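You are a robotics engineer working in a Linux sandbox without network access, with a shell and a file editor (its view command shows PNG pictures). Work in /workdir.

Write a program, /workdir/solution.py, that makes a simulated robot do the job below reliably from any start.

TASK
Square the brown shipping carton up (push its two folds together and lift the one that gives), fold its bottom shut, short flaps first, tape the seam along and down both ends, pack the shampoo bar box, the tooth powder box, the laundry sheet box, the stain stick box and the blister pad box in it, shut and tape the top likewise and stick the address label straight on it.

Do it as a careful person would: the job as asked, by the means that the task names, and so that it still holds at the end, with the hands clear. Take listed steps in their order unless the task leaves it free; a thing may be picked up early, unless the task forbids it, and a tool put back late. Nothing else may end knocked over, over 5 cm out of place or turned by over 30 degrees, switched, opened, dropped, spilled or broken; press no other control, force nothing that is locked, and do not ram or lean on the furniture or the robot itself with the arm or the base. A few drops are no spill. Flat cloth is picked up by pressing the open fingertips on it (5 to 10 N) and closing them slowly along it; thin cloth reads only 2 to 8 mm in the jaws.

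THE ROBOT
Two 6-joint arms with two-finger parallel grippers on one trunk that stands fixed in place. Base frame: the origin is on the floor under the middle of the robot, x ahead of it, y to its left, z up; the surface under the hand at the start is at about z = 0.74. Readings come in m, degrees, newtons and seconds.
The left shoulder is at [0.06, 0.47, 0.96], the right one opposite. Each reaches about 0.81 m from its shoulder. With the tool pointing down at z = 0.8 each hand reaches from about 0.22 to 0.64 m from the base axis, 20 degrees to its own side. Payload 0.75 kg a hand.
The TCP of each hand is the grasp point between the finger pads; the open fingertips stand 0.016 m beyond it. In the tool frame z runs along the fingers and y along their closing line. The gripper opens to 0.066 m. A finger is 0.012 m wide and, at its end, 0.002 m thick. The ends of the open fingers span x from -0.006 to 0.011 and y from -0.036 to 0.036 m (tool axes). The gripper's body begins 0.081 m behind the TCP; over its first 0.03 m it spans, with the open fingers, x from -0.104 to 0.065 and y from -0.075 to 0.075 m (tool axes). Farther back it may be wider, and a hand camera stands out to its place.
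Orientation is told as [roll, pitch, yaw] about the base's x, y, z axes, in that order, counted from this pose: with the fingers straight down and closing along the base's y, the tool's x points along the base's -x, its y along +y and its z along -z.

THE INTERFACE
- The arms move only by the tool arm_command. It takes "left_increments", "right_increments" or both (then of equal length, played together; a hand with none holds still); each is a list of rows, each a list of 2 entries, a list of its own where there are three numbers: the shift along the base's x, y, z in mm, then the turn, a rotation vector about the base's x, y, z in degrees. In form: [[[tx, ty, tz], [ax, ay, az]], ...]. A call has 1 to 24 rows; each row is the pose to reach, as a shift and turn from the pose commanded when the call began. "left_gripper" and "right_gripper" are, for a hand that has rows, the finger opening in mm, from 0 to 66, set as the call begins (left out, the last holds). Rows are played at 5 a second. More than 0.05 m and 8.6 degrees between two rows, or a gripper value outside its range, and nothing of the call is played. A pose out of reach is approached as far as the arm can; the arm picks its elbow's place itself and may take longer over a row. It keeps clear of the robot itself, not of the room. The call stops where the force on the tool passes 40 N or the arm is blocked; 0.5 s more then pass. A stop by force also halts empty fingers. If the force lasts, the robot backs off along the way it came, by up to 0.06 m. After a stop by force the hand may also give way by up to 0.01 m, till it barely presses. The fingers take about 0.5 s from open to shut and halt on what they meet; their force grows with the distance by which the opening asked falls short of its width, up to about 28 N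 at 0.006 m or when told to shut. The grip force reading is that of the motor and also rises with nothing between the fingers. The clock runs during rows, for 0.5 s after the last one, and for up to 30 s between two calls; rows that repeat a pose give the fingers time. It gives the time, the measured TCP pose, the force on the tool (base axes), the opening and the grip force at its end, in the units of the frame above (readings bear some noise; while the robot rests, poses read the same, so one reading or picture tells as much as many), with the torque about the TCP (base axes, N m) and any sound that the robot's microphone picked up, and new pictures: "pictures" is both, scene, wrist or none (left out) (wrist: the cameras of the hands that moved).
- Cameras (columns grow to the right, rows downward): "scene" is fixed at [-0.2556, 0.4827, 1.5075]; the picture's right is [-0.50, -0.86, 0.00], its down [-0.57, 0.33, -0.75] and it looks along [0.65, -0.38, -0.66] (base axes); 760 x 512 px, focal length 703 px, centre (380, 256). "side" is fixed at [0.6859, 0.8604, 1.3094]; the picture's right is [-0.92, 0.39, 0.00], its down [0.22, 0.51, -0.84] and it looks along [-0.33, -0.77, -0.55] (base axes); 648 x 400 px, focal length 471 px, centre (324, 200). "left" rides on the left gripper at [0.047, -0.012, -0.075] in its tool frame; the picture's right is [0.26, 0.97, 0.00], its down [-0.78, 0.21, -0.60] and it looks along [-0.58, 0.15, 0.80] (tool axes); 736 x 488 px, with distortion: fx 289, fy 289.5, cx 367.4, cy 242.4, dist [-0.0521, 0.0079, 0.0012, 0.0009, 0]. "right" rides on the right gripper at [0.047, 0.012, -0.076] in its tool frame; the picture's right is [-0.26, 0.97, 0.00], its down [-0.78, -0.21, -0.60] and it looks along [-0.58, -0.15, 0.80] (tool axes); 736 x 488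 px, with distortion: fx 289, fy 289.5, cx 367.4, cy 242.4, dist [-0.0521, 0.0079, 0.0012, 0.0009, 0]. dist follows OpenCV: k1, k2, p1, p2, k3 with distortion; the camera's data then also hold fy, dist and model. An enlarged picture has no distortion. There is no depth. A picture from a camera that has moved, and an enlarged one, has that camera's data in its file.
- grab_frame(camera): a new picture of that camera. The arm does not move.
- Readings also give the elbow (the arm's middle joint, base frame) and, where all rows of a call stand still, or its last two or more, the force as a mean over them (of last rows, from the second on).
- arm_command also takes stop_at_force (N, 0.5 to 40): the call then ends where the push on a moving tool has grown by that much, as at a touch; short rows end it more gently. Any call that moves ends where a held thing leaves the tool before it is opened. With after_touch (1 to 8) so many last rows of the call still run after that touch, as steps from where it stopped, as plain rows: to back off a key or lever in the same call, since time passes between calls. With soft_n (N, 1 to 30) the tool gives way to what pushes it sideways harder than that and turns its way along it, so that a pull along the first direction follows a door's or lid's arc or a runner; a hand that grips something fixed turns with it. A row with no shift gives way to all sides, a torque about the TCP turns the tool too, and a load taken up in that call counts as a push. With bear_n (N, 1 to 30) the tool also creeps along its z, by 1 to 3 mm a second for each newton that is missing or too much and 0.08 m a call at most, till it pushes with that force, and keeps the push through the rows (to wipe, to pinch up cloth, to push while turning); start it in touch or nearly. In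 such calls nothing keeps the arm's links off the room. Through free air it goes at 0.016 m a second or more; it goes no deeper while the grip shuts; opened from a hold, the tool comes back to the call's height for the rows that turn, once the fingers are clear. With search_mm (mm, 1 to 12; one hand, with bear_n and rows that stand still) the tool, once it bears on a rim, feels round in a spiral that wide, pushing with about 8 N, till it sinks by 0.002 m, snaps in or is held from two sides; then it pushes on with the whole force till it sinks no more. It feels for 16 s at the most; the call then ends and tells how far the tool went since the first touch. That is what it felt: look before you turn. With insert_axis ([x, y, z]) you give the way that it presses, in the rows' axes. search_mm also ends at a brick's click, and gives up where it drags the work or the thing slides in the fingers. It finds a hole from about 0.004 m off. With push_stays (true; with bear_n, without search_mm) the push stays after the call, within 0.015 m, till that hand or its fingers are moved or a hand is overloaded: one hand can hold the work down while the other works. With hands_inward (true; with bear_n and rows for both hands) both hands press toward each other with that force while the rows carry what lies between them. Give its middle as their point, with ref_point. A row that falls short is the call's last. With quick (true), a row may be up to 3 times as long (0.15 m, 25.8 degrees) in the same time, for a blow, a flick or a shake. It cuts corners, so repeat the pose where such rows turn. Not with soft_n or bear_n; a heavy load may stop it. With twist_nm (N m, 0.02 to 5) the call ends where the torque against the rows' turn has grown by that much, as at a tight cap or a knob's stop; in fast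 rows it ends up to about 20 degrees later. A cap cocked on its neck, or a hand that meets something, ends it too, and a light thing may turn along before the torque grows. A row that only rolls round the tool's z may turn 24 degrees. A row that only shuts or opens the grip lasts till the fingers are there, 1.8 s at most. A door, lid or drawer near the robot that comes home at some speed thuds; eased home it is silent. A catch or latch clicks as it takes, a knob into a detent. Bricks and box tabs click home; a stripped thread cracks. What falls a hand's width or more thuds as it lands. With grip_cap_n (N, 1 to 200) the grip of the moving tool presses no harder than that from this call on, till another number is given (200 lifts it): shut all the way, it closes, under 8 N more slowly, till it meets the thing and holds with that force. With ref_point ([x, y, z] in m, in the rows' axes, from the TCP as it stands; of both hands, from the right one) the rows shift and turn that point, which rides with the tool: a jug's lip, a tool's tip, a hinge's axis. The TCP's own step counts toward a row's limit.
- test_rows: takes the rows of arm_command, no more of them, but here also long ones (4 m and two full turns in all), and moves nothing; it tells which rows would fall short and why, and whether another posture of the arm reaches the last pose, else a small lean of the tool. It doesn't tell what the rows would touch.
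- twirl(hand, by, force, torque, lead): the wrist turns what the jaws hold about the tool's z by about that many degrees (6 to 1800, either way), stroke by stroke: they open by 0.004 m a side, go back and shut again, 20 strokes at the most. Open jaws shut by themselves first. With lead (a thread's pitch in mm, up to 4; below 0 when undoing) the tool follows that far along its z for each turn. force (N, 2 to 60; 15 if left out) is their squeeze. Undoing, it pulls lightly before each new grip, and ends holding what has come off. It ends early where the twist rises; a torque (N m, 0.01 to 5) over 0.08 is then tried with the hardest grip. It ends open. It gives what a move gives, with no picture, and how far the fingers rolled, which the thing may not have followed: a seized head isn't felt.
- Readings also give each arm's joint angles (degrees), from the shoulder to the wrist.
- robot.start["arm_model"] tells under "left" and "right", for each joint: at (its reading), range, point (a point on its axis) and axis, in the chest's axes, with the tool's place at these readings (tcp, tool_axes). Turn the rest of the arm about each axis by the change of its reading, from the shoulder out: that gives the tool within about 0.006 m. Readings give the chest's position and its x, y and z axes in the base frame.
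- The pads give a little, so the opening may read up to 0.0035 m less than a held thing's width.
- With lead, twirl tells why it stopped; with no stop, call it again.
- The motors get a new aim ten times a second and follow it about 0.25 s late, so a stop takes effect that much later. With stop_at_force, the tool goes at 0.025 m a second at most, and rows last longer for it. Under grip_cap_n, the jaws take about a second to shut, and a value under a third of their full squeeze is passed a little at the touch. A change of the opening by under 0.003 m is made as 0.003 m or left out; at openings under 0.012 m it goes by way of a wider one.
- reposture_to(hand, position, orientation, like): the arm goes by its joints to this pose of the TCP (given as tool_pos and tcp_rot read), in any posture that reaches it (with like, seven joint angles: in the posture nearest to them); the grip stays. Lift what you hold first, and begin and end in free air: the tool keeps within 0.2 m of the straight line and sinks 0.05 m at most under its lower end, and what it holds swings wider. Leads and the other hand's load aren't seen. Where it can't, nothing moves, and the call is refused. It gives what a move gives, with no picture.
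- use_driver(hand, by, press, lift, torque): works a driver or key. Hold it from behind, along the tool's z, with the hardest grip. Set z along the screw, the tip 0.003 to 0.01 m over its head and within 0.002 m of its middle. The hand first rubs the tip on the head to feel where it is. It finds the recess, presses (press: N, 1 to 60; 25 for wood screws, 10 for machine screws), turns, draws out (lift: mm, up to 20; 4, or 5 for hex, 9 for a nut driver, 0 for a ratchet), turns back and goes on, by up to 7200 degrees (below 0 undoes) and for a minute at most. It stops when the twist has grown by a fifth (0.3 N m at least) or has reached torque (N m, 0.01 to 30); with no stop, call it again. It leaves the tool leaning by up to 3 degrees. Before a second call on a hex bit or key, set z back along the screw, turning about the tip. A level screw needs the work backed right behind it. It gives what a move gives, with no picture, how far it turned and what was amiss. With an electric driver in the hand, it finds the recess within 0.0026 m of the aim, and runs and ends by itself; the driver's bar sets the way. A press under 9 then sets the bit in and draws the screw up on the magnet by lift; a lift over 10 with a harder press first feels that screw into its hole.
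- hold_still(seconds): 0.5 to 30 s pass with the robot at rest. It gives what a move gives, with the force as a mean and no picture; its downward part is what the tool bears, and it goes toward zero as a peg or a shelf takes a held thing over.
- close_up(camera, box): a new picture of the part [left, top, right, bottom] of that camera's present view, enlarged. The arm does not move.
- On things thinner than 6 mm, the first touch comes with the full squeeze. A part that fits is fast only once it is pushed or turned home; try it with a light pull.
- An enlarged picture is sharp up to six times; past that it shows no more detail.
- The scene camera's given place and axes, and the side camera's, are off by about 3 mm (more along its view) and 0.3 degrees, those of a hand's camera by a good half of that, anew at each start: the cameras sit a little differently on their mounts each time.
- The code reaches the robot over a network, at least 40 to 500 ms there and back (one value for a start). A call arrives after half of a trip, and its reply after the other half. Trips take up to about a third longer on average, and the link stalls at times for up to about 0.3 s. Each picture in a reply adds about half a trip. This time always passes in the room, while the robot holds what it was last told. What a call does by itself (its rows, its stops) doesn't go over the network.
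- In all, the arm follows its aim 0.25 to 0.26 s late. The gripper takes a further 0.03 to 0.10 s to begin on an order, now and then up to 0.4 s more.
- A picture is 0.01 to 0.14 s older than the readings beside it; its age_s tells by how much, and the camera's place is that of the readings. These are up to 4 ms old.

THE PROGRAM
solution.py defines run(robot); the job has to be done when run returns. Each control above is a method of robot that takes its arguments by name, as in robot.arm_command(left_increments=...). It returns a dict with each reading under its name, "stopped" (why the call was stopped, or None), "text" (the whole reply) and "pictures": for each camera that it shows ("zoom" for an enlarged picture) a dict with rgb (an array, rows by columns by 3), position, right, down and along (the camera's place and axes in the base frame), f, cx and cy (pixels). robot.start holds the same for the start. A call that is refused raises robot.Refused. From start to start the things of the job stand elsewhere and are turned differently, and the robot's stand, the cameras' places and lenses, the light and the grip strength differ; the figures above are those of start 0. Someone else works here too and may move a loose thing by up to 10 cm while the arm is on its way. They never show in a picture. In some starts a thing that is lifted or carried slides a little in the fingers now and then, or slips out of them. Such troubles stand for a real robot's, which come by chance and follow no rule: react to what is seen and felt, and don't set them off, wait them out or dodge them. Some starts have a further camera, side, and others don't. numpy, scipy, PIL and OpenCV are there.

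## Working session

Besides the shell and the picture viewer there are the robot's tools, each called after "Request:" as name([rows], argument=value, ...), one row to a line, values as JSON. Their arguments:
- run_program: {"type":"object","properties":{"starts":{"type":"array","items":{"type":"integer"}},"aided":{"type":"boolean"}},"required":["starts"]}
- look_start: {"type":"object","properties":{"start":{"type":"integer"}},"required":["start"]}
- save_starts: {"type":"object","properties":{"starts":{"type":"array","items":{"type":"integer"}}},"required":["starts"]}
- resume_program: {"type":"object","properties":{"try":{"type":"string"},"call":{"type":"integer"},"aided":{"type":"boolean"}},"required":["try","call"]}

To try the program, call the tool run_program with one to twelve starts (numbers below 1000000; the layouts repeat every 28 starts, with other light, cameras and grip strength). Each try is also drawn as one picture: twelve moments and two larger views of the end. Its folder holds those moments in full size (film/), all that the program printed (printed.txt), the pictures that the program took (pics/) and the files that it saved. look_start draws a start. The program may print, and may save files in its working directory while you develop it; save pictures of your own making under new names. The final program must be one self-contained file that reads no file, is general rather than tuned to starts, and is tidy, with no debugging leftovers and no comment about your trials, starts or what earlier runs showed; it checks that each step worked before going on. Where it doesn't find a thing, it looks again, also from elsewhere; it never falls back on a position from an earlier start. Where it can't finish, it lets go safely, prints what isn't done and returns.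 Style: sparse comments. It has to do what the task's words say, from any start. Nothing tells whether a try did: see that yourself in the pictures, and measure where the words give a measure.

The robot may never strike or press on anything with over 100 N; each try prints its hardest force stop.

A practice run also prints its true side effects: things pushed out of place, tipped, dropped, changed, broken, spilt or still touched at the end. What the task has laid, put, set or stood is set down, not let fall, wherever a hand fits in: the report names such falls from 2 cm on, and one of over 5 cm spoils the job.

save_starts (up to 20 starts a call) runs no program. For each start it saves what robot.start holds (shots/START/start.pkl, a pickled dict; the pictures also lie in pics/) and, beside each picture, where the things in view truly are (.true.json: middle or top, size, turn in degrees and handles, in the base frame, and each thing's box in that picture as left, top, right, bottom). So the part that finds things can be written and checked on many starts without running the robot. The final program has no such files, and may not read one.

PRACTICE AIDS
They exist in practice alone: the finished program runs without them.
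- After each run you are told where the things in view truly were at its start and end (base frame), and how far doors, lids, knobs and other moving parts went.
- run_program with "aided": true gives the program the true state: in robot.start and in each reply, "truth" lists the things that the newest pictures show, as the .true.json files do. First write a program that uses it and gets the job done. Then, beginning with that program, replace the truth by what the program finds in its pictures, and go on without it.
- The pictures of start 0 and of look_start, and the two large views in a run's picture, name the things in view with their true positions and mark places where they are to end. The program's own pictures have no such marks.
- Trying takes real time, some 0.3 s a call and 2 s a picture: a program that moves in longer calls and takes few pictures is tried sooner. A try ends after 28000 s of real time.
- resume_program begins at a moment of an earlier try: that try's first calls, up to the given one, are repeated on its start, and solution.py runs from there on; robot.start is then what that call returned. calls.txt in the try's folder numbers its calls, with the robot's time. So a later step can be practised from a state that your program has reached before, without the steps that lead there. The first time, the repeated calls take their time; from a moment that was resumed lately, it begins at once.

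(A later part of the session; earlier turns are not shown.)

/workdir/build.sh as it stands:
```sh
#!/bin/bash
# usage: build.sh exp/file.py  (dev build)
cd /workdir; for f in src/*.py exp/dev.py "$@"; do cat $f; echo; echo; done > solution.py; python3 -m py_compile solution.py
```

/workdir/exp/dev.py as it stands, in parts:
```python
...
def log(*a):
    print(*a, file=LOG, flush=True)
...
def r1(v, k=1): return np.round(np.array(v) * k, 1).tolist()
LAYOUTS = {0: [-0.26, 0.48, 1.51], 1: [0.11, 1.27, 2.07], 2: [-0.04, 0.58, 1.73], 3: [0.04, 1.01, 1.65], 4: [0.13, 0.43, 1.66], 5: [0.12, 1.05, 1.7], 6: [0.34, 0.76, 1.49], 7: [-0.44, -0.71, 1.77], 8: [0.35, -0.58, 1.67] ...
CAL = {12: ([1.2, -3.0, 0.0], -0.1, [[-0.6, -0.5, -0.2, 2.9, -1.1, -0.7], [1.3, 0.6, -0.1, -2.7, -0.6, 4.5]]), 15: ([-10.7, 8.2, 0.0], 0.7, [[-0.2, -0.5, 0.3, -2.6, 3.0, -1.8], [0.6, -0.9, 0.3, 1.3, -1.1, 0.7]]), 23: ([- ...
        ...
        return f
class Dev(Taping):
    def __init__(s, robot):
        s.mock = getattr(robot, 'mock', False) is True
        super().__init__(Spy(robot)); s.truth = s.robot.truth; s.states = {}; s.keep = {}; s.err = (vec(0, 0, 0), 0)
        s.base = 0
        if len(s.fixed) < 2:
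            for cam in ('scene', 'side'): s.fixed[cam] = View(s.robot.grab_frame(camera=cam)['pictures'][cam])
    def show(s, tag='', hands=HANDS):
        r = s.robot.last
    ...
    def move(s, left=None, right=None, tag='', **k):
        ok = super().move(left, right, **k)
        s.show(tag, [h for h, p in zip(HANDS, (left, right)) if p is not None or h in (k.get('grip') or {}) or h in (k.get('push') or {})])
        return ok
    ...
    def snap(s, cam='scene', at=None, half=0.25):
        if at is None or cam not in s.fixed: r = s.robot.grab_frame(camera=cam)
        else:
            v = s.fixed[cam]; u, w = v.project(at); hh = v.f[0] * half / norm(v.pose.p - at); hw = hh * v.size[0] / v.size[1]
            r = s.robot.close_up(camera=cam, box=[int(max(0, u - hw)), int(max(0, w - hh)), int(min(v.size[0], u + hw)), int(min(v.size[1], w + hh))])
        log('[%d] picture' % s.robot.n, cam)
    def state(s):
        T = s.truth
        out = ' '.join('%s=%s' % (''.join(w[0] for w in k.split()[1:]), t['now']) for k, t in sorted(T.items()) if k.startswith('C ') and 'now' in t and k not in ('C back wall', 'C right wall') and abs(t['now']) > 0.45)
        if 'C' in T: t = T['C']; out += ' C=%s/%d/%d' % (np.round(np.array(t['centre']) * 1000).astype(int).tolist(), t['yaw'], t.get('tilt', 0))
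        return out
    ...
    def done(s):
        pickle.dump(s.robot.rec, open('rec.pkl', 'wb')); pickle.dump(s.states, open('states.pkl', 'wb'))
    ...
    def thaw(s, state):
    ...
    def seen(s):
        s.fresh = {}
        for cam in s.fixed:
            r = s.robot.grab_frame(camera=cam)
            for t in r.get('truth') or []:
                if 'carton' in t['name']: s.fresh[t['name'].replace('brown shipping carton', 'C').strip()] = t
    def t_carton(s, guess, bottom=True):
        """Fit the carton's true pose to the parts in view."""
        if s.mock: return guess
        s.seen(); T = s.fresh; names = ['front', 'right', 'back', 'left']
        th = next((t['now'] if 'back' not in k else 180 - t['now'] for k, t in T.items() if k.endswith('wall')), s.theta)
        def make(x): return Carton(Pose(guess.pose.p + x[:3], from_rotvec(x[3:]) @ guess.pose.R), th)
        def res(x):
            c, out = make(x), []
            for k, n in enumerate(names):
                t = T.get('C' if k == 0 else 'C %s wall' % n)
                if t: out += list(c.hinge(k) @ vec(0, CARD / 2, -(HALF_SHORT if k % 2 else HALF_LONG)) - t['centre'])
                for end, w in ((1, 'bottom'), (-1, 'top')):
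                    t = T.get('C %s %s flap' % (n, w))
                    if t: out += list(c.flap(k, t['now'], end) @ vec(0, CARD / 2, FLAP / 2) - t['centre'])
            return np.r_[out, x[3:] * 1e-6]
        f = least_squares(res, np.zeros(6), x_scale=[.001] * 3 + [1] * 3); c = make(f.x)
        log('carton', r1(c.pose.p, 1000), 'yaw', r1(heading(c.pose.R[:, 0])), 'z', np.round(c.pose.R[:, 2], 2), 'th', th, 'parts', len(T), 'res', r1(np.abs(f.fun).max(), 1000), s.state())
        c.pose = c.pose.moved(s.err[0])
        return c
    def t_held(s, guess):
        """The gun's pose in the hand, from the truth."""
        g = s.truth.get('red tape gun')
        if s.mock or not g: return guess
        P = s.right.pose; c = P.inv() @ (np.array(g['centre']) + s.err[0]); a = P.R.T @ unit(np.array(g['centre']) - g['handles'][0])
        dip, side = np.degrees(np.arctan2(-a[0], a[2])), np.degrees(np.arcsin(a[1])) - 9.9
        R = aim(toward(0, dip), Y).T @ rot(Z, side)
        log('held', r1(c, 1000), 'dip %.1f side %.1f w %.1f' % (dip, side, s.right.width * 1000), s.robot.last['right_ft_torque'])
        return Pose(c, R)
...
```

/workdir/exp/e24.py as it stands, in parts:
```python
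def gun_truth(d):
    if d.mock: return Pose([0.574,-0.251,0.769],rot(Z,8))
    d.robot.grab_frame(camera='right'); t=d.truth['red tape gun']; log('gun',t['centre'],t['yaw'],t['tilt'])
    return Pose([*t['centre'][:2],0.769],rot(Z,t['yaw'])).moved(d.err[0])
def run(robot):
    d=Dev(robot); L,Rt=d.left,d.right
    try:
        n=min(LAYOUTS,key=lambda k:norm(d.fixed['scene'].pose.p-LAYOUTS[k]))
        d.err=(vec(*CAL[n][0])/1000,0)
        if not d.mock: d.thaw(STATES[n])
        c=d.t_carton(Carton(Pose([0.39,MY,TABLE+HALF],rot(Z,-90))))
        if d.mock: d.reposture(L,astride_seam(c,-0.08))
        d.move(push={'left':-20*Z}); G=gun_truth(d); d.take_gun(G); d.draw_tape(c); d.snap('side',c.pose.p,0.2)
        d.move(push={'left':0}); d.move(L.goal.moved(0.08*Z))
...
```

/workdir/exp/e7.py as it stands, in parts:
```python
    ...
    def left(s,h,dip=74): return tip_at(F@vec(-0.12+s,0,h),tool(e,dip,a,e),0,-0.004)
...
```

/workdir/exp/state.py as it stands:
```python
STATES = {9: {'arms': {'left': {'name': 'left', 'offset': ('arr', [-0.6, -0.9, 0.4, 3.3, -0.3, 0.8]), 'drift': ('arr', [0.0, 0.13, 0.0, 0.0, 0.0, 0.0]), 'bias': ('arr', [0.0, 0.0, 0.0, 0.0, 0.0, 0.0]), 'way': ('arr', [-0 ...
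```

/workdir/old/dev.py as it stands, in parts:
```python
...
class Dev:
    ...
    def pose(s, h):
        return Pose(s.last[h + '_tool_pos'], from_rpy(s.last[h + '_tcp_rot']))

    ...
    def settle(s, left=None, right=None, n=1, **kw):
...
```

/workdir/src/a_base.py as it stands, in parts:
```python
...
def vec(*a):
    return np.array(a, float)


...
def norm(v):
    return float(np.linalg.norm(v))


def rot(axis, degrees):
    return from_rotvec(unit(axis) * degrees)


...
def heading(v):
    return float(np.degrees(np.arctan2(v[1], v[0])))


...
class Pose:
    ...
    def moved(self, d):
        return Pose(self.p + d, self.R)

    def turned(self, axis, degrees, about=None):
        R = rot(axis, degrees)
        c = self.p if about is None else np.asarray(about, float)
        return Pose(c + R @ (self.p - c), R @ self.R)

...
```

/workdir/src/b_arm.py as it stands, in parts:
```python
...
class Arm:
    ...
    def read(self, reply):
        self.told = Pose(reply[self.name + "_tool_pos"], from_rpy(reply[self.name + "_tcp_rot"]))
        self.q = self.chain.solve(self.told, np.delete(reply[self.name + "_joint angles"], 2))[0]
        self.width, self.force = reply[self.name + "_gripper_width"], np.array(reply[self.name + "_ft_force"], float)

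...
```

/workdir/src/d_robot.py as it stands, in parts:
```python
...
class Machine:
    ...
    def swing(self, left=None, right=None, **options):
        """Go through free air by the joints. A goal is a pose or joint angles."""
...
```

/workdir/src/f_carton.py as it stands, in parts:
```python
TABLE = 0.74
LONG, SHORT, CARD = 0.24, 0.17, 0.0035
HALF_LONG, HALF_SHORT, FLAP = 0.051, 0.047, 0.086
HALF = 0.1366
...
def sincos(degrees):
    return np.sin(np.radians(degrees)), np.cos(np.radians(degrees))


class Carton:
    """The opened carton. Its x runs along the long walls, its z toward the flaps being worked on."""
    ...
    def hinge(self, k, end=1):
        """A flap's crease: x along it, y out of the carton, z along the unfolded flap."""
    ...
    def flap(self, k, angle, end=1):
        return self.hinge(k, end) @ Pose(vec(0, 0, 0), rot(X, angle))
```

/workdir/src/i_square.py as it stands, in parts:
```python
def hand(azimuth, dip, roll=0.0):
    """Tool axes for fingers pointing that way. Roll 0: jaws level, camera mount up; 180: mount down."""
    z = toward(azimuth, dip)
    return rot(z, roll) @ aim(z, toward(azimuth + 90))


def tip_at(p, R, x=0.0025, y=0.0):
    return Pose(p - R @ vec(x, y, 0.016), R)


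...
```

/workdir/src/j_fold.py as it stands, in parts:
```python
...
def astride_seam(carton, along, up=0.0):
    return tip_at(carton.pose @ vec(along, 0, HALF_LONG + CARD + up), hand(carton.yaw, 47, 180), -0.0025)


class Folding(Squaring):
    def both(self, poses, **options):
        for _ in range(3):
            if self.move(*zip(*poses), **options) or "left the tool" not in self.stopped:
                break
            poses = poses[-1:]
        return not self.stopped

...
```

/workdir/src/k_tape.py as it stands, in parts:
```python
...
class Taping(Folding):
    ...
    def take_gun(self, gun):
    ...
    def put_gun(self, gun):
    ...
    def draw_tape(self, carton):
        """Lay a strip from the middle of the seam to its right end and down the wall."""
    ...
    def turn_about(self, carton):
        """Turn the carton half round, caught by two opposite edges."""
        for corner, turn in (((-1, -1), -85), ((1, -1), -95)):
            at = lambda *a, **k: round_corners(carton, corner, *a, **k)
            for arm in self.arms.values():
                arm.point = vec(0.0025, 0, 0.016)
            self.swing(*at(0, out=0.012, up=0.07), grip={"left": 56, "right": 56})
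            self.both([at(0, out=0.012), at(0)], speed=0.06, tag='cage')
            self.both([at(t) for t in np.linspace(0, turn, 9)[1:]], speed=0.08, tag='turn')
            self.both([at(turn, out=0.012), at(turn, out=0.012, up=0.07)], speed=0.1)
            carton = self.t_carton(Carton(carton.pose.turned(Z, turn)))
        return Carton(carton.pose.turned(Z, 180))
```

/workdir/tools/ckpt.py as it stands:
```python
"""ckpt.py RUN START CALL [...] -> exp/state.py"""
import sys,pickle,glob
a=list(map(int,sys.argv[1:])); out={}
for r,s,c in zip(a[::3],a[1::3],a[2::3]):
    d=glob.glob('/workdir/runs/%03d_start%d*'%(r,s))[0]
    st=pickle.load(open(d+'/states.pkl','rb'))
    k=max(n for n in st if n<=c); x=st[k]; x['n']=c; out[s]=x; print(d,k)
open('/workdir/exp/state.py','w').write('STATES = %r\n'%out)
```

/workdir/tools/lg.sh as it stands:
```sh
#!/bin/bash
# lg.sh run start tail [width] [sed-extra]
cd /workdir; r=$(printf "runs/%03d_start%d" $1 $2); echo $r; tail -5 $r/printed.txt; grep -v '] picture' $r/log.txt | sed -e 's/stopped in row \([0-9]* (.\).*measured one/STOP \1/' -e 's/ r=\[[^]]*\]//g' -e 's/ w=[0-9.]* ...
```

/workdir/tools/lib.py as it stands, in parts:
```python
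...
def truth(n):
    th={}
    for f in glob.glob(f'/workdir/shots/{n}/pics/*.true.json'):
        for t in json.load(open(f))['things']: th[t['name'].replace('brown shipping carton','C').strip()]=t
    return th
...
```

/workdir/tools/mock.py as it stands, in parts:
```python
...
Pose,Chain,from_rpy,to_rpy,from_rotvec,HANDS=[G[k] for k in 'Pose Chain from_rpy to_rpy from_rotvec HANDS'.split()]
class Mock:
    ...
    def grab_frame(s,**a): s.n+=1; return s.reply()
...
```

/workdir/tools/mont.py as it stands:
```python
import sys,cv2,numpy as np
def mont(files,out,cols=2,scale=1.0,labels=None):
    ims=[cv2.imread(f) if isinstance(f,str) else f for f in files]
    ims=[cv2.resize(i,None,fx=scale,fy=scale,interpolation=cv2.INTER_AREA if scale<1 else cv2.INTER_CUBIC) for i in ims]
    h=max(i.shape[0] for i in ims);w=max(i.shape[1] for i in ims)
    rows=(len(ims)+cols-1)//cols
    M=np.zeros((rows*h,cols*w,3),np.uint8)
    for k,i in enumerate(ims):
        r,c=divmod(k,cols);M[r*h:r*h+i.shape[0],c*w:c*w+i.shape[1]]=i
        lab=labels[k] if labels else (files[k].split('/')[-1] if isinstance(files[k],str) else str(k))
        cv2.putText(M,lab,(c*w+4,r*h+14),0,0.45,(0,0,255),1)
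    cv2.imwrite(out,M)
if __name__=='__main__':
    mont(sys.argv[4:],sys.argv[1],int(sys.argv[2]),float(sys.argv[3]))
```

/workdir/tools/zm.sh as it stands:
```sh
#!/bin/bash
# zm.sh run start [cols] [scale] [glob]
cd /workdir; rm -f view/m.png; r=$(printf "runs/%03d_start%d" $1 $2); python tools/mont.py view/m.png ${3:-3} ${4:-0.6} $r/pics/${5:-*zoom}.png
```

View /workdir/view/m.png

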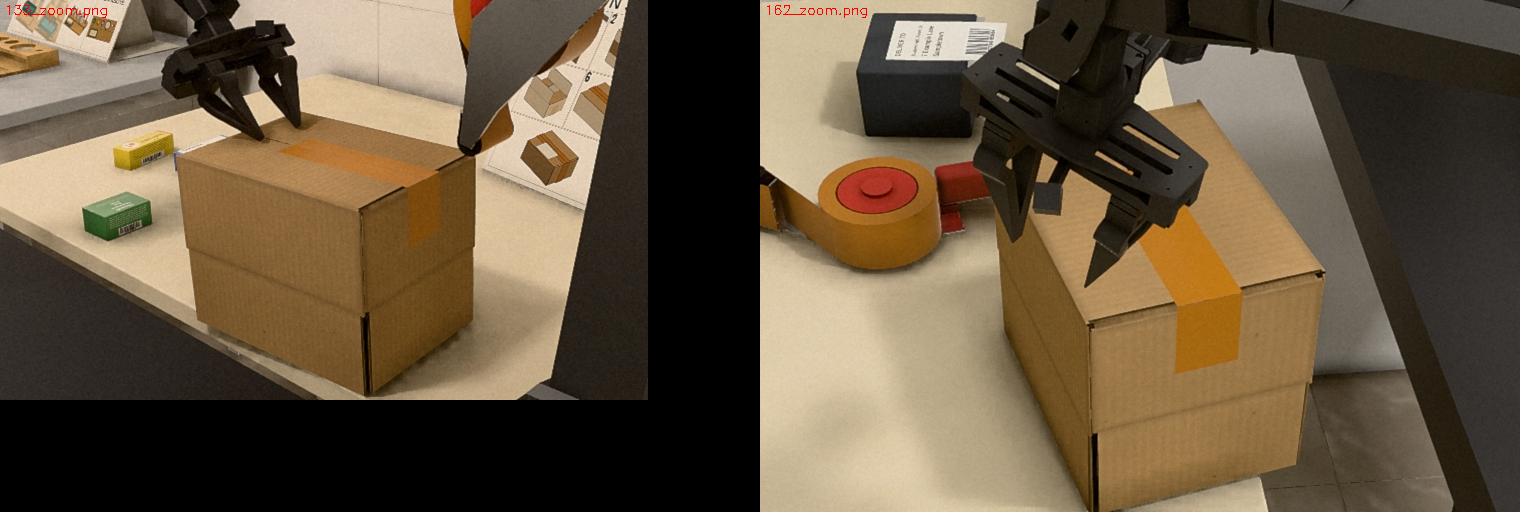

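```bash
cd /workdir; python3 - <<'E'
p='exp/dev.py'; s=open(p).read()
old=s[s.index("    def t_carton"):s.index("    def t_held")]
new='''    def t_carton(s, guess):
        """Fit the carton's true pose to the parts in view; give it in the frame nearest to the guess."""
        if s.mock: return guess
        s.seen(); T = s.fresh; names = ['front', 'right', 'back', 'left']
        th = next((t['now'] if 'back' not in k else 180 - t['now'] for k, t in T.items() if k.endswith('wall')), s.theta)
        best = None
        for S in (np.eye(3), rot(Z, 180), rot(X, 180), rot(Y, 180)):
            def make(x): return Carton(Pose(guess.pose.p + x[:3], from_rotvec(x[3:]) @ guess.pose.R @ S), th)
            def res(x):
                c, out = make(x), []
                for k, n in enumerate(names):
                    t = T.get('C' if k == 0 else 'C %s wall' % n)
                    if t: out += list(c.hinge(k) @ vec(0, CARD / 2, -(HALF_SHORT if k % 2 else HALF_LONG)) - t['centre'])
                    for end, w in ((1, 'bottom'), (-1, 'top')):
                        t = T.get('C %s %s flap' % (n, w))
                        if t: out += list(c.flap(k, t['now'], end) @ vec(0, CARD / 2, FLAP / 2) - t['centre'])
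                return np.r_[out, x[3:] * 1e-4]
            f = least_squares(res, np.zeros(6), x_scale=[.001] * 3 + [1] * 3, max_nfev=8)
            if best is None or f.cost < best[0].cost: best = f, make(f.x), S
        f, c, S = best
        c = Carton(Pose(c.pose.p, c.pose.R @ S), th if S[2, 2] > 0 else 180 - th)
        log('carton', r1(c.pose.p, 1000), 'yaw', r1(heading(c.pose.R[:, 0])), 'z', np.round(c.pose.R[:, 2], 2), 'th', th, 'parts', len(T), 'res', r1(np.abs(f.fun).max(), 1000), s.state())
        c.pose = c.pose.moved(s.err[0])
        return c
'''
s=s.replace(old,new).replace("class Dev(Taping)","class Dev(Top)")
s+='''
def gun_truth(d):
    if d.mock: return Pose([0.574,-0.251,0.769],rot(Z,8))
    d.robot.grab_frame(camera='right'); t=d.truth['red tape gun']; log('gun',t['centre'],t['yaw'],t['tilt'])
    return Pose([*t['centre'][:2],0.769],rot(Z,t['yaw'])).moved(d.err[0])
def resumed(robot):
    d=Dev(robot); n=min(LAYOUTS,key=lambda k:norm(d.fixed['scene'].pose.p-LAYOUTS[k]))
    d.err=(vec(*CAL[n][0])/1000,0)
    if not d.mock: d.thaw(STATES[n])
    return d
import os
MY=float(os.environ.get('MY',0))
'''
open(p,'w').write(s)
p='src/k_tape.py'; s=open(p).read()
s=s.replace("((-1, -1), -85), ((1, -1), -95))","((-1, -1), -88), ((1, -1), -100))")
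s+='''
    def hold_seam(self, carton):
        self.left.point = vec(-0.0025, 0, 0.016)
        self.swing(astride_seam(carton, -0.08, 0.05), grip={"left": 56})
        self.move(astride_seam(carton, -0.08), speed=0.06)
        self.move(push={"left": -20 * Z})

    def leave_seam(self):
        self.move(push={"left": 0})
        self.move(self.left.goal.moved(0.08 * Z))

    def flip(self, carton, place):
        """Squeeze the carton between the fingertips of both hands and turn it over."""
        def at(pose, tilt, out=0.0):
            return [pose @ tip_at(vec(side * (LONG / 2 + CARD + out), 0, -0.014), hand(90 + 90 * side, tilt, 180), 0.0025 + 0.005 * np.clip(-tilt / 10, -1, 1))
                    for side in (-1, 1)]

        for arm in self.arms.values():
            arm.point = vec(0.0025, 0, 0.016)
        start, way = carton.pose, carton.pose.R[:, 0]
        high = Pose(vec(*place.p[:2], TABLE + 0.2), place.R)
        self.swing(*[p.moved(0.1 * Z) for p in at(start, 35, 0.03)], grip={"left": 66, "right": 66})
        self.move(*at(start, 35, 0.015))
        self.settle(self.left, self.right, tries=1)
        self.move(*at(start, 35), speed=0.03, tag='touch')
        self.move(push={"left": 9 * way, "right": -9 * way}, tag='squeeze')
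        self.both([at(start.moved(0.02 * Z), 35), at(high, 25)], speed=0.05, tag='lift')
        for angles in (np.linspace(0, 90, 7), np.linspace(90, 180, 7)):
            self.both([at(high.turned(high.R[:, 0], TURN * a), 25 * sincos(a)[1]) for a in angles[1:]], turn=30, tag='roll')
        end = place.turned(place.R[:, 0], 180)
        self.both([at(end.moved(0.03 * Z), -35)], speed=0.08, tag='low')
        self.both([at(end, -35)], speed=0.03, tag='down')
        self.move(push={"left": 0, "right": 0})
        self.both([at(end, -35, 0.02), [p.moved(0.15 * Z) for p in at(end, -35, 0.05)]], speed=0.08, tag='off')
TURN = 1
class Top(Taping): pass
'''
open(p,'w').write(s)
E
cat > exp/e25.py <<'E'
def run(robot):
    d=resumed(robot); L,Rt=d.left,d.right
    try:
        c=d.t_carton(Carton(Pose([0.39,MY,TABLE+HALF],rot(Z,-90))))
        G=Pose([0.574,-0.249,0.769],rot(Z,11)).moved(d.err[0])
        d.move(right=Rt.goal.moved(0.05*Z-0.1*Y))
        d.hold_seam(c); d.take_gun(G); d.draw_tape(c); d.snap('side',c.pose.p,0.2); d.leave_seam()
        d.put_gun(Pose([0.574,-0.251,0.769],rot(Z,8)).moved(d.err[0])); gun_truth(d)
        c=d.t_carton(c); d.snap('scene',c.pose.p,0.2)
        place=Pose([0.39,0.02+MY,TABLE+0.0555],rot(Z,-90))
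        d.flip(c,place); c=d.t_carton(Carton(place)); d.snap('scene',c.pose.p,0.2); d.show()
    finally: d.done()
E
python3 tools/ckpt.py 46 9 128; ./build.sh exp/state.py exp/e25.py; python3 tools/mock.py 9; grep -A12 squeeze /tmp/mock/log.txt | sed 's/ [drF]=\[[^]]*\]//g' | cut -c1-200;  sed -i 's/^TURN = 1/TURN = -1/' src/k_tape.py; ./build.sh exp/state.py exp/e25.py; python3 tools/mock.py 9;  grep -A12 squeeze /tmp/mock/log.txt | sed 's/ [drF]=\[[^]]*\]//g' | cut -c1-200
```

```text
/workdir/runs/046_start9 128
start 9 calls 48 t 104
[40] squeeze t=84.4 rt=0  | l [379 117 882] w=66.0 q=[30 23 114 83 48 54] | r [379 -117 882] w=66.0 q=[30 23 114 83 48 54] # lw=2.0 C=[447 91 742]/-94/0
[41] lift t=86.7 rt=0  | l [378 143 948] w=66.0 q=[24 15 118 87 58 51] | r [377 -99 954] w=66.0 q=[30 17 113 89 54 54] # lw=2.0 C=[447 91 742]/-94/0
[42] roll t=90.8 rt=0  | l [395 144 945] w=66.0 q=[20 29 116 105 81 -58] | r [393 -104 945] w=66.0 q=[26 31 113 110 77 -57] # lw=2.0 C=[447 91 742]/-94/0
[43] roll t=94.9 rt=0  | l [376 139 981] w=66.0 q=[25 11 116 84 58 -122] | r [373 -99 981] w=66.0 q=[30 13 112 86 54 -119] # lw=2.0 C=[447 91 742]/-94/0
[44] low t=97.2 rt=0  | l [381 134 862] w=66.0 q=[28 25 116 85 49 -132] | r [377 -94 861] w=66.0 q=[33 27 112 87 46 -129] # lw=2.0 C=[447 91 742]/-94/0
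[45] down t=99.1 rt=0  | l [381 134 832] w=66.0 q=[28 29 116 89 48 -138] | r [378 -93 831] w=66.0 q=[33 31 111 91 45 -135] # lw=2.0 C=[447 91 742]/-94/0
[46]  t=100.6 rt=0  | l [389 152 826] w=66.0 q=[25 29 117 88 48 -138] | r [388 -112 824] w=66.0 q=[31 32 113 90 45 -135] # lw=2.0 C=[447 91 742]/-94/0
[47] off t=103.7 rt=0  | l [393 202 989] w=66.0 q=[17 5 115 66 59 -110] | r [392 -162 989] w=66.0 q=[23 7 112 67 55 -107] # lw=2.0 C=[447 91 742]/-94/0
[48] picture scene
[48]  t=103.7 rt=1  | l [393 202 989] w=66.0 q=[17 5 115 66 59 -110] | r [392 -162 989] w=66.0 q=[23 7 112 67 55 -107] # lw=2.0 C=[447 91 742]/-94/0
call 43 row 9 left ['limit -7 q=[ 27.   8. 129. 109.  55. 182.]']
call 43 row 9 right ['limit -7 q=[ 34.  11. 125. 114.  50. 182.]']
call 44 row 0 left ['limit -62 q=[ 25.  14. 116.  84.  57. 237.]']
call 44 row 0 right ['limit -64 q=[ 31.  16. 112.  86.  53. 239.]']
call 45 row 0 left ['limit -52 q=[ 28.  25. 116.  86.  49. 227.]']
call 45 row 0 right ['limit -55 q=[ 33.  28. 112.  88.  46. 230.]']
call 46 row 0 left ['limit -47 q=[ 27.  29. 116.  89.  48. 222.]']
call 46 row 0 right ['limit -50 q=[ 32.  31. 112.  91.  45. 225.]']
call 47 row 0 left ['limit -45 q=[ 23.  27. 119.  87.  50. 220.]']
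call 47 row 0 right ['limit -49 q=[ 28.  29. 115.  90.  47. 224.]']
start 9 calls 48 t 104
[40] squeeze t=84.4 rt=0  | l [379 117 882] w=66.0 q=[30 23 114 83 48 54] | r [379 -117 882] w=66.0 q=[30 23 114 83 48 54] # lw=2.0 C=[447 91 742]/-94/0
[41] lift t=86.7 rt=0  | l [378 143 948] w=66.0 q=[24 15 118 87 58 51] | r [377 -99 954] w=66.0 q=[30 17 113 89 54 54] # lw=2.0 C=[447 91 742]/-94/0
[42] roll t=90.8 rt=0  | l [360 146 951] w=66.0 q=[22 25 124 108 81 118] | r [358 -106 952] w=66.0 q=[28 26 121 113 77 119] # lw=2.0 C=[447 91 742]/-94/0
[43] roll t=94.9 rt=0  | l [380 139 975] w=66.0 q=[24 12 115 83 59 238] | r [377 -99 974] w=66.0 q=[30 15 111 85 54 241] # lw=2.0 C=[447 91 742]/-94/0
[44] low t=97.2 rt=0  | l [381 134 862] w=66.0 q=[28 25 116 85 49 228] | r [377 -94 861] w=66.0 q=[33 27 112 87 46 231] # lw=2.0 C=[447 91 742]/-94/0
[45] down t=99.1 rt=0  | l [381 134 832] w=66.0 q=[28 29 116 89 48 222] | r [378 -93 831] w=66.0 q=[33 31 111 91 45 225] # lw=2.0 C=[447 91 742]/-94/0
[46]  t=100.6 rt=0  | l [389 152 826] w=66.0 q=[25 29 117 88 48 222] | r [388 -112 824] w=66.0 q=[31 32 113 90 45 225] # lw=2.0 C=[447 91 742]/-94/0
[47] off t=103.7 rt=1  | l [393 202 989] w=66.0 q=[17 5 115 66 59 250] | r [392 -162 989] w=66.0 q=[23 7 112 67 55 253] # lw=2.0 C=[447 91 742]/-94/0
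[48] picture scene
[48]  t=103.7 rt=1  | l [393 202 989] w=66.0 q=[17 5 115 66 59 250] | r [392 -162 989] w=66.0 q=[23 7 112 67 55 253] # lw=2.0 C=[447 91 742]/-94/0
```

```bash
cd /workdir; sed -i 's/^TURN = -1//; s/TURN \* a/a/' src/k_tape.py; ./build.sh exp/state.py exp/e25.py
```

```text
(no output)
```

Request:
resume_program(try="046_start9", call=128, aided=true)

```text
start 9: the program ran to its end; ended at 332 s after 58 calls; force stops 3, the hardest at 42 N; side effects: wj carton back is still touched; wj carton back bottom is still touched; picture: runs/047_start9/film.png
truly, at the start (base frame, m): brown shipping carton middle [0.447, 0.091, 0.742], turned -94.0 degrees; shampoo bar box middle [0.374, 0.376, 0.757], turned -178.0 degrees; brown shipping carton inside top [0.402, 0.095, 0.828], turned -94.0 degrees; tooth powder box middle [0.51, 0.356, 0.758], turned -23.0 degrees; laundry sheet box middle [0.598, 0.466, 0.755], turned 5.0 degrees; stain stick box middle [0.545, 0.561, 0.756], turned -170.0 degrees; blister pad box middle [0.732, 0.308, 0.753], turned -6.0 degrees; address label middle [0.538, -0.456, 0.815], turned -97.0 degrees; brown shipping carton back bottom flap middle [0.34, -0.071, 0.752], turned to 0.0 degrees (shut 90.0, open 0.0); brown shipping carton right bottom flap middle [0.341, -0.106, 0.745], turned to -0.0 degrees (shut 90.0, open 0.0); brown shipping carton front bottom flap middle [0.353, 0.098, 0.742], turned to 0.0 degrees (shut 90.0, open 0.0); brown shipping carton back wall middle [0.434, -0.078, 0.752], turned to 178.0 degrees (shut 90.0, open 0.0); brown shipping carton left bottom flap middle [0.36, 0.133, 0.749], turned to 0.0 degrees (shut 90.0, open 0.0); brown shipping carton left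 wall middle [0.449, 0.126, 0.749], turned to 2.0 degrees (shut 90.0, open 0.0); brown shipping carton back top flap middle [0.527, -0.085, 0.752], turned to 0.0 degrees (shut 90.0, open 0.0); brown shipping carton front top flap middle [0.54, 0.084, 0.742], turned to 0.0 degrees (shut 90.0, open 0.0)
truly, at the end (base frame, m): brown shipping carton middle [0.558, 0.021, 0.873], turned 87.0 degrees; shampoo bar box middle [0.374, 0.376, 0.757], turned -178.0 degrees; brown shipping carton inside top [0.472, 0.025, 0.919], turned 87.0 degrees; tooth powder box middle [0.51, 0.356, 0.758], turned -23.0 degrees; laundry sheet box middle [0.598, 0.466, 0.755], turned 5.0 degrees; stain stick box middle [0.545, 0.561, 0.756], turned -170.0 degrees; blister pad box middle [0.732, 0.308, 0.753], turned -6.0 degrees; address label middle [0.538, -0.456, 0.815], turned -97.0 degrees; brown shipping carton right bottom flap middle [0.476, 0.104, 0.921], turned to 90.0 degrees (shut 90.0, open 0.0); brown shipping carton left bottom flap middle [0.468, -0.053, 0.921], turned to 90.0 degrees (shut 90.0, open 0.0); brown shipping carton right wall middle [0.478, 0.147, 0.875], turned to 89.7 degrees (shut 90.0, open 0.0); brown shipping carton left wall middle [0.465, -0.096, 0.875], turned to 89.7 degrees (shut 90.0, open 0.0); brown shipping carton back bottom flap middle [0.429, 0.028, 0.926], turned to 90.3 degrees (shut 90.0, open 0.0); brown shipping carton back wall middle [0.385, 0.031, 0.876], turned to 90.3 degrees (shut 90.0, open 0.0); brown shipping carton front bottom flap middle [0.516, 0.023, 0.924], turned to 90.2 degrees (shut 90.0, open 0.0); brown shipping carton right top flap middle [0.476, 0.147, 0.785], turned to 1.0 degrees (shut 90.0, open 0.0)
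truly, parts that move: brown shipping carton back bottom flap turns from 90 (shut) to 0 (open) degrees: 0 at the start, 0 to 90.3 on the way, 90.3 at the end; brown shipping carton right bottom flap turns from 90 (shut) to 0 (open) degrees: -0 at the start, -0 to 90 on the way, 90 at the end; brown shipping carton front bottom flap turns from 90 (shut) to 0 (open) degrees: 0 at the start, 0 to 90.3 on the way, 90.2 at the end; brown shipping carton back wall turns from 90 (shut) to 0 (open) degrees: 178 at the start, 90.1 to 178 on the way, 90.3 at the end; brown shipping carton left bottom flap turns from 90 (shut) to 0 (open) degrees: 0 at the start, 0 to 90 on the way, 90 at the end; brown shipping carton left wall turns from 90 (shut) to 0 (open) degrees: 2 at the start, 2 to 89.9 on the way, 89.7 at the end; brown shipping carton back top flap turns from 90 (shut) to 0 (open) degrees: 0 at the start, -1 to 1 on the way, 0.5 at the end; brown shipping carton front top flap turns from 90 (shut) to 0 (open) degrees: 0 at the start, -0.3 to 0 on the way, -0.3 at the end
```

```bash
cd /workdir; tools/lg.sh 47 9 90 260 's/bbf=.*C=/C=/' | grep -v "^held" | tail -n +12; tools/zm.sh 47 9 3 0.8
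```

```text
[143] t=248.3 | r [500 -284 766] d=[-0.0 0.7 0.4] F=[-3 -3 5] # C=[471 29 878]/104/91
[144] lift t=250.4 | r [499 -285 833] d=[-1.5 -0.3 -3.3] F=[1 2 -11] # C=[471 29 878]/104/91
[145] t=253.5 | r [499 -286 1062] d=[-1.0 -1.2 -4.0] F=[3 1 -9] # C=[471 29 879]/104/91
[146] t=256.4 | r [444 -254 1177] d=[-0.0 -0.0 -0.0] F=[-12 -2 -10] # C=[471 29 879]/104/91 || right hand out of reach approached as far as the arm can: row 11 (row 11: joint 5 at its end (1 is at the shoulder); short by 0.006 m and 7.0 degrees)
[147] t=258.3 | r [412 -128 1125] d=[3.3 1.1 -5.3] F=[19 8 1] # C=[471 29 879]/104/91
[148] t=259.2 | r [411 -129 1126] d=[2.5 0.9 -3.5] F=[20 8 2] # C=[471 29 879]/104/91
 roller [-18.0, -1.1, 27.5] pitch 40.0 yaw -0.6 tilt 0.2
[149] press t=261.6 | r [408 -129 1091] d=[0.3 0.5 4.2] F=[12 3 9] # C=[471 29 879]/104/91 || heard: rip
 roller [-39.3, 2.0, 11.6] pitch 31.3 yaw 1.1 tilt 3.7
[150] draw t=266.5 | r [447 -275 1070] d=[0.9 4.5 -2.1] F=[0 2 5] # C=[470 28 878]/104/91 || heard: rip snap
 roller [96.3, 3.4, 13.2] pitch 24.9 yaw 0.8 tilt 3.5
[151] off t=268.4 | r [457 -308 1059] d=[3.8 -0.8 -5.0] F=[-6 0 -4] # C=[470 28 878]/104/91
 roller [171.8, 26.6, -44.7] pitch 41.5 yaw -5.7 tilt 3.3
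[152] wall t=270.4 | r [462 -338 1011] d=[-0.0 -0.0 -0.0] F=[-3 0 -3] # C=[470 28 878]/104/91 || right hand out of reach approached as far as the arm can: row 7 (row 7: joint 5 at its end (1 is at the shoulder); short by 0.011 m and 3.0 degrees)
 roller [157.5, 24.7, -41.7] pitch 24.4 yaw -6.3 tilt 1.1
[153] press t=272.3 | r [455 -319 1009] d=[-7.5 18.9 -2.3] F=[1 -1 -6] # C=[470 29 878]/104/91
 roller [133.9, 13.5, -39.5] pitch 23.2 yaw -3.9 tilt 0.7
[154] down t=274.7 | r [456 -324 967] d=[-3.3 7.7 -7.0] F=[0 -6 0] # C=[471 29 879]/104/91
 roller [138.7, 45.3, -71.2] pitch 19.9 yaw -13.4 tilt 0.1
[155] down t=276.6 | r [455 -323 941] d=[-3.5 8.6 -6.3] F=[1 -4 1] # C=[471 30 879]/104/91
 roller [139.9, 50.0, -96.2] pitch 20.0 yaw -14.6 tilt 0.4
[156] t=278.1 | r [463 -351 940] d=[-0.3 -1.0 -7.6] F=[-9 1 -2] # C=[471 30 879]/104/91
[157] snap t=280.1 | r [458 -334 1037] d=[-0.0 -0.0 -0.0] F=[4 -1 -8] # C=[471 30 879]/104/91 || right hand out of reach approached as far as the arm can: row 7 (row 7: joint 5 at its end (1 is at the shoulder); short by 0.008 m and 1.0 degrees)
 roller [180.1, 57.0, -37.9] pitch 31.9 yaw -15.3 tilt 5.0
[159] t=282.6 | l [362 89 945] d=[-0.8 -0.7 2.4] F=[2 0 -3] # C=[474 27 876]/104/90
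[160] t=284.3 | l [361 89 1024] d=[-2.0 -1.1 1.0] F=[2 -2 -4] # C=[474 27 876]/104/90
[161] t=287.7 | r [496 -283 1073] d=[-3.1 0.8 7.3] F=[1 0 -1] # C=[474 27 876]/104/90
[162] t=290.1 | r [503 -235 922] d=[-0.0 -0.0 -0.0] F=[-2 -1 3] # C=[474 27 876]/104/90 || right hand out of reach approached as far as the arm can: row 8 (row 8: the arm can't take that pose from this posture; short by 0.01 m and 1.0 degrees)
[163] nose t=291.1 | r [499 -237 908] d=[-0.0 -0.0 -0.0] F=[-4 0 0] # C=[474 27 876]/104/90 || right hand out of reach approached as far as the arm can: row 1 (row 1: the arm can't take that pose from this posture; short by 0.004 m and 0.0 degrees)
[164] down t=297.5 | r [503 -281 764] d=[4.2 2.7 -4.3] F=[-7 -2 14] # C=[474 27 876]/104/90
[165] t=299.0 | r [501 -280 759] d=[1.9 3.9 -8.6] F=[-4 0 7] # C=[474 27 876]/104/90
[166] off t=300.2 | r [500 -288 823] d=[0.7 -3.5 -13.0] F=[2 2 -5] # C=[474 27 876]/104/90
[167] t=301.7 | r [504 -245 884] d=[-0.0 -0.0 -0.0] F=[1 2 -2] # C=[474 27 876]/104/90 || right hand out of reach approached as far as the arm can: row 4 (row 4: the arm can't take that pose from this posture; short by 0.019 m and 2.0 degrees)
gun [0.582, -0.243, 0.769] 12.0 0
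carton [389.4, 6.6, 875.5] yaw -76.0 z [-0. 0.01 1. ] th 89.7 parts 9 res 1.8 C=[474, 27, 876]/104/90
[172] t=307.2 | l [346 164 972] d=[0.1 -0.7 0.8] F=[6 -3 -2] | r [427 -155 979] d=[1.0 0.9 5.7] F=[-6 -2 1] # C=[474 27 876]/104/90
[173] t=308.9 | l [350 150 871] d=[0.8 0.1 -1.2] F=[0 0 3] | r [424 -141 878] d=[2.1 0.3 4.7] F=[0 0 3] # C=[474 27 876]/104/90
[174] t=309.9 | l [349 150 872] d=[-0.8 0.1 0.5] F=[6 -2 -5] | r [422 -141 874] d=[-0.6 0.3 0.4] F=[-1 0 4] # C=[474 27 876]/104/90
[175] touch t=311.4 | l [357 142 870] d=[3.8 7.2 -2.4] F=[-5 10 2] | r [427 -136 873] d=[8.2 -9.2 -0.4] F=[-6 -8 2] # C=[474 27 876]/104/90
[176] squeeze t=312.9 | l [356 142 869] d=[3.3 7.3 -3.4] F=[-5 19 1] | r [426 -137 872] d=[7.8 -10.0 -1.1] F=[3 -18 2] # C=[474 26 876]/104/90
[177] lift t=315.3 | l [394 164 934] d=[4.2 6.6 -1.5] F=[-7 14 1] | r [392 -123 932] d=[2.0 -5.9 -2.7] F=[9 -10 -5] # C=[457 25 889]/90/91
[178] roll t=319.4 | l [412 165 946] d=[5.2 5.8 5.9] F=[-6 13 8] | r [401 -115 951] d=[-5.4 4.0 10.7] F=[-10 -16 11] # C=[493 27 873]/89/90
[179] roll t=323.6 | l [381 144 971] d=[-9.2 -11.0 3.5] F=[7 -2 -3] | r [370 -97 972] d=[-20.1 18.1 4.7] F=[8 4 -3] # C=[535 25 876]/88/90
[180] low t=325.7 STOP 8 (l | l [405 136 938] d=[-0.0 -0.0 -0.0] F=[1 -1 2] | r [392 -88 939] d=[-0.0 -0.0 -0.0] F=[1 0 2] # C=[550 21 875]/87/90
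[181] down t=328.6 STOP 12 (l | l [414 135 935] d=[-0.0 -0.0 -0.0] F=[1 0 2] | r [402 -88 935] d=[-0.0 -0.0 -0.0] F=[-1 -2 3] # C=[559 21 873]/87/89
[182] t=329.5 | l [414 135 935] d=[-0.4 -0.0 0.5] F=[-5 3 4] | r [402 -88 935] d=[0.4 0.2 0.2] F=[-3 -1 5] # C=[559 21 873]/87/89
[183] off t=331.2 STOP 6 (l | l [413 135 934] d=[-0.0 -0.0 -0.0] F=[0 0 1] | r [401 -89 934] d=[-0.0 -0.0 -0.0] F=[-1 -1 2] # C=[558 21 873]/87/89
carton [471.4, 25.7, 873.6] yaw -93.1 z [ 0.02 -0. 1. ] th 89.7 parts 10 res 1.7 C=[558, 21, 873]/87/89
[186] t=331.2 STOP 6 (l | l [413 135 934] d=[-0.0 -0.0 -0.0] F=[0 0 1] | r [401 -89 934] d=[-0.0 -0.0 -0.0] F=[-1 -1 2] # C=[558 21 873]/87/89
```

View /workdir/view/m.png

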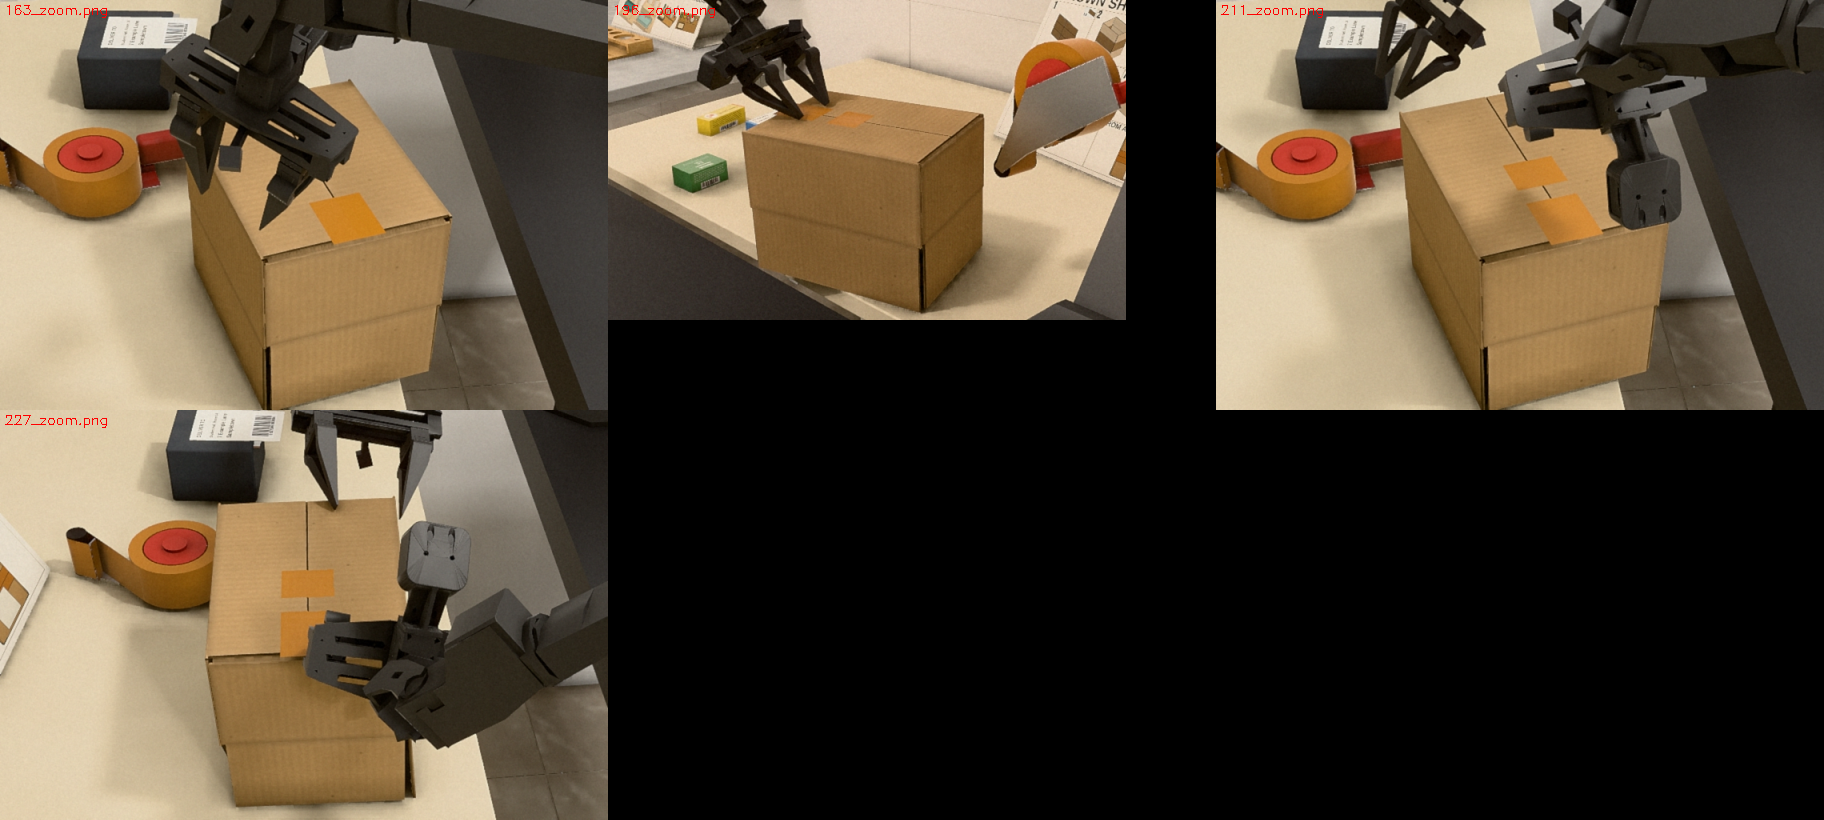

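```bash
cd /workdir; ls runs/047_start9 runs/047_start9/pics | head -30; head -3 runs/047_start9/log.txt | cut -c1-200; sed -n 90,132p runs/047_start9/calls.txt | cut -c1-160; diff <(head -129 runs/046_start9/calls.txt) <(head -129 runs/047_start9/calls.txt) | head
```

```text
runs/047_start9:
calls.txt
film
film.png
log.txt
pics
printed.txt
rec.pkl
solution.py
states.pkl

runs/047_start9/pics:
163_zoom.json
163_zoom.png
164_scene.json
164_scene.png
165_side.json
165_side.png
166_scene.json
166_scene.png
167_side.json
167_side.png
196_zoom.json
196_zoom.png
208_right.json
208_right.png
209_scene.json
209_scene.png
210_side.json
210_side.png
carton [388.4, 6.1, 875.2] yaw -75.9 z [-0.  0.  1.] th 89.8 parts 10 res 1.9 bbf=89.9 btf=-0.8 fbf=89.9 ftf=3.5 lbf=89.7 lw=89.8 rbf=89.7 C=[473, 27, 876]/104/90
[133]  t=225.7 rt=326  | r [312 -229 1044] d=[-0.2 2.6 -0.4] r=[0.4 -0.8 0.1] F=[4 5 1] w=55.8 q=[42 -10 105 6 71 -8] # bbf=89.9 btf=-0.8 fbf=89.9 lbf=89.7 lw=89.8 rbf=89.7 C=[473 27 876]/104/90
[135]  t=233.6 rt=340  | l [363 89 994] d=[-0.2 -0.9 0.9] r=[-0.5 -0.0 -0.2] F=[6 -6 0] w=55.6 q=[43 6 106 37 37 119] # bbf=89.9 btf=-0.8 fbf=89.9 lbf=89.7 lw=89.8 rbf=89.7 C=[473 27 876]/104/90
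90 148.6 s arm_command
91 151.9 s arm_command
92 153.6 s arm_command
93 154.5 s arm_command
94 157.0 s arm_command
95 161.9 s arm_command
96 163.7 s arm_command
97 166.8 s arm_command
98 168.7 s arm_command
99 170.5 s arm_command
100 172.4 s arm_command
101 173.8 s arm_command
102 177.5 s arm_command
103 177.7 s close_up
104 180.0 s arm_command
105 181.4 s arm_command
106 185.0 s arm_command
107 188.1 s arm_command
108 189.8 s arm_command
109 191.6 s arm_command
110 193.1 s arm_command
111 194.3 s arm_command
112 197.4 s arm_command
113 197.6 s grab_frame
114 197.8 s grab_frame
115 198.0 s grab_frame
116 202.9 s arm_command
117 205.1 s arm_command
118 208.6 s arm_command
119 210.3 s arm_command
120 210.4 s grab_frame
121 210.7 s grab_frame
122 214.3 s arm_command
123 216.7 s arm_command
124 220.6 s arm_command
125 222.3 s arm_command
126 222.5 s grab_frame
127 222.7 s grab_frame
128 223.0 s close_up
129 223.2 s grab_frame
130 223.4 s grab_frame
131 223.6 s grab_frame
132 223.9 s grab_frame
104,105c104,105
< 104 180.1 s arm_command
< 105 181.6 s arm_command
---
> 104 180.0 s arm_command
> 105 181.4 s arm_command
111,128c111,129
< 111 194.5 s arm_command
< 112 197.6 s arm_command
< 113 197.8 s grab_frame
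```

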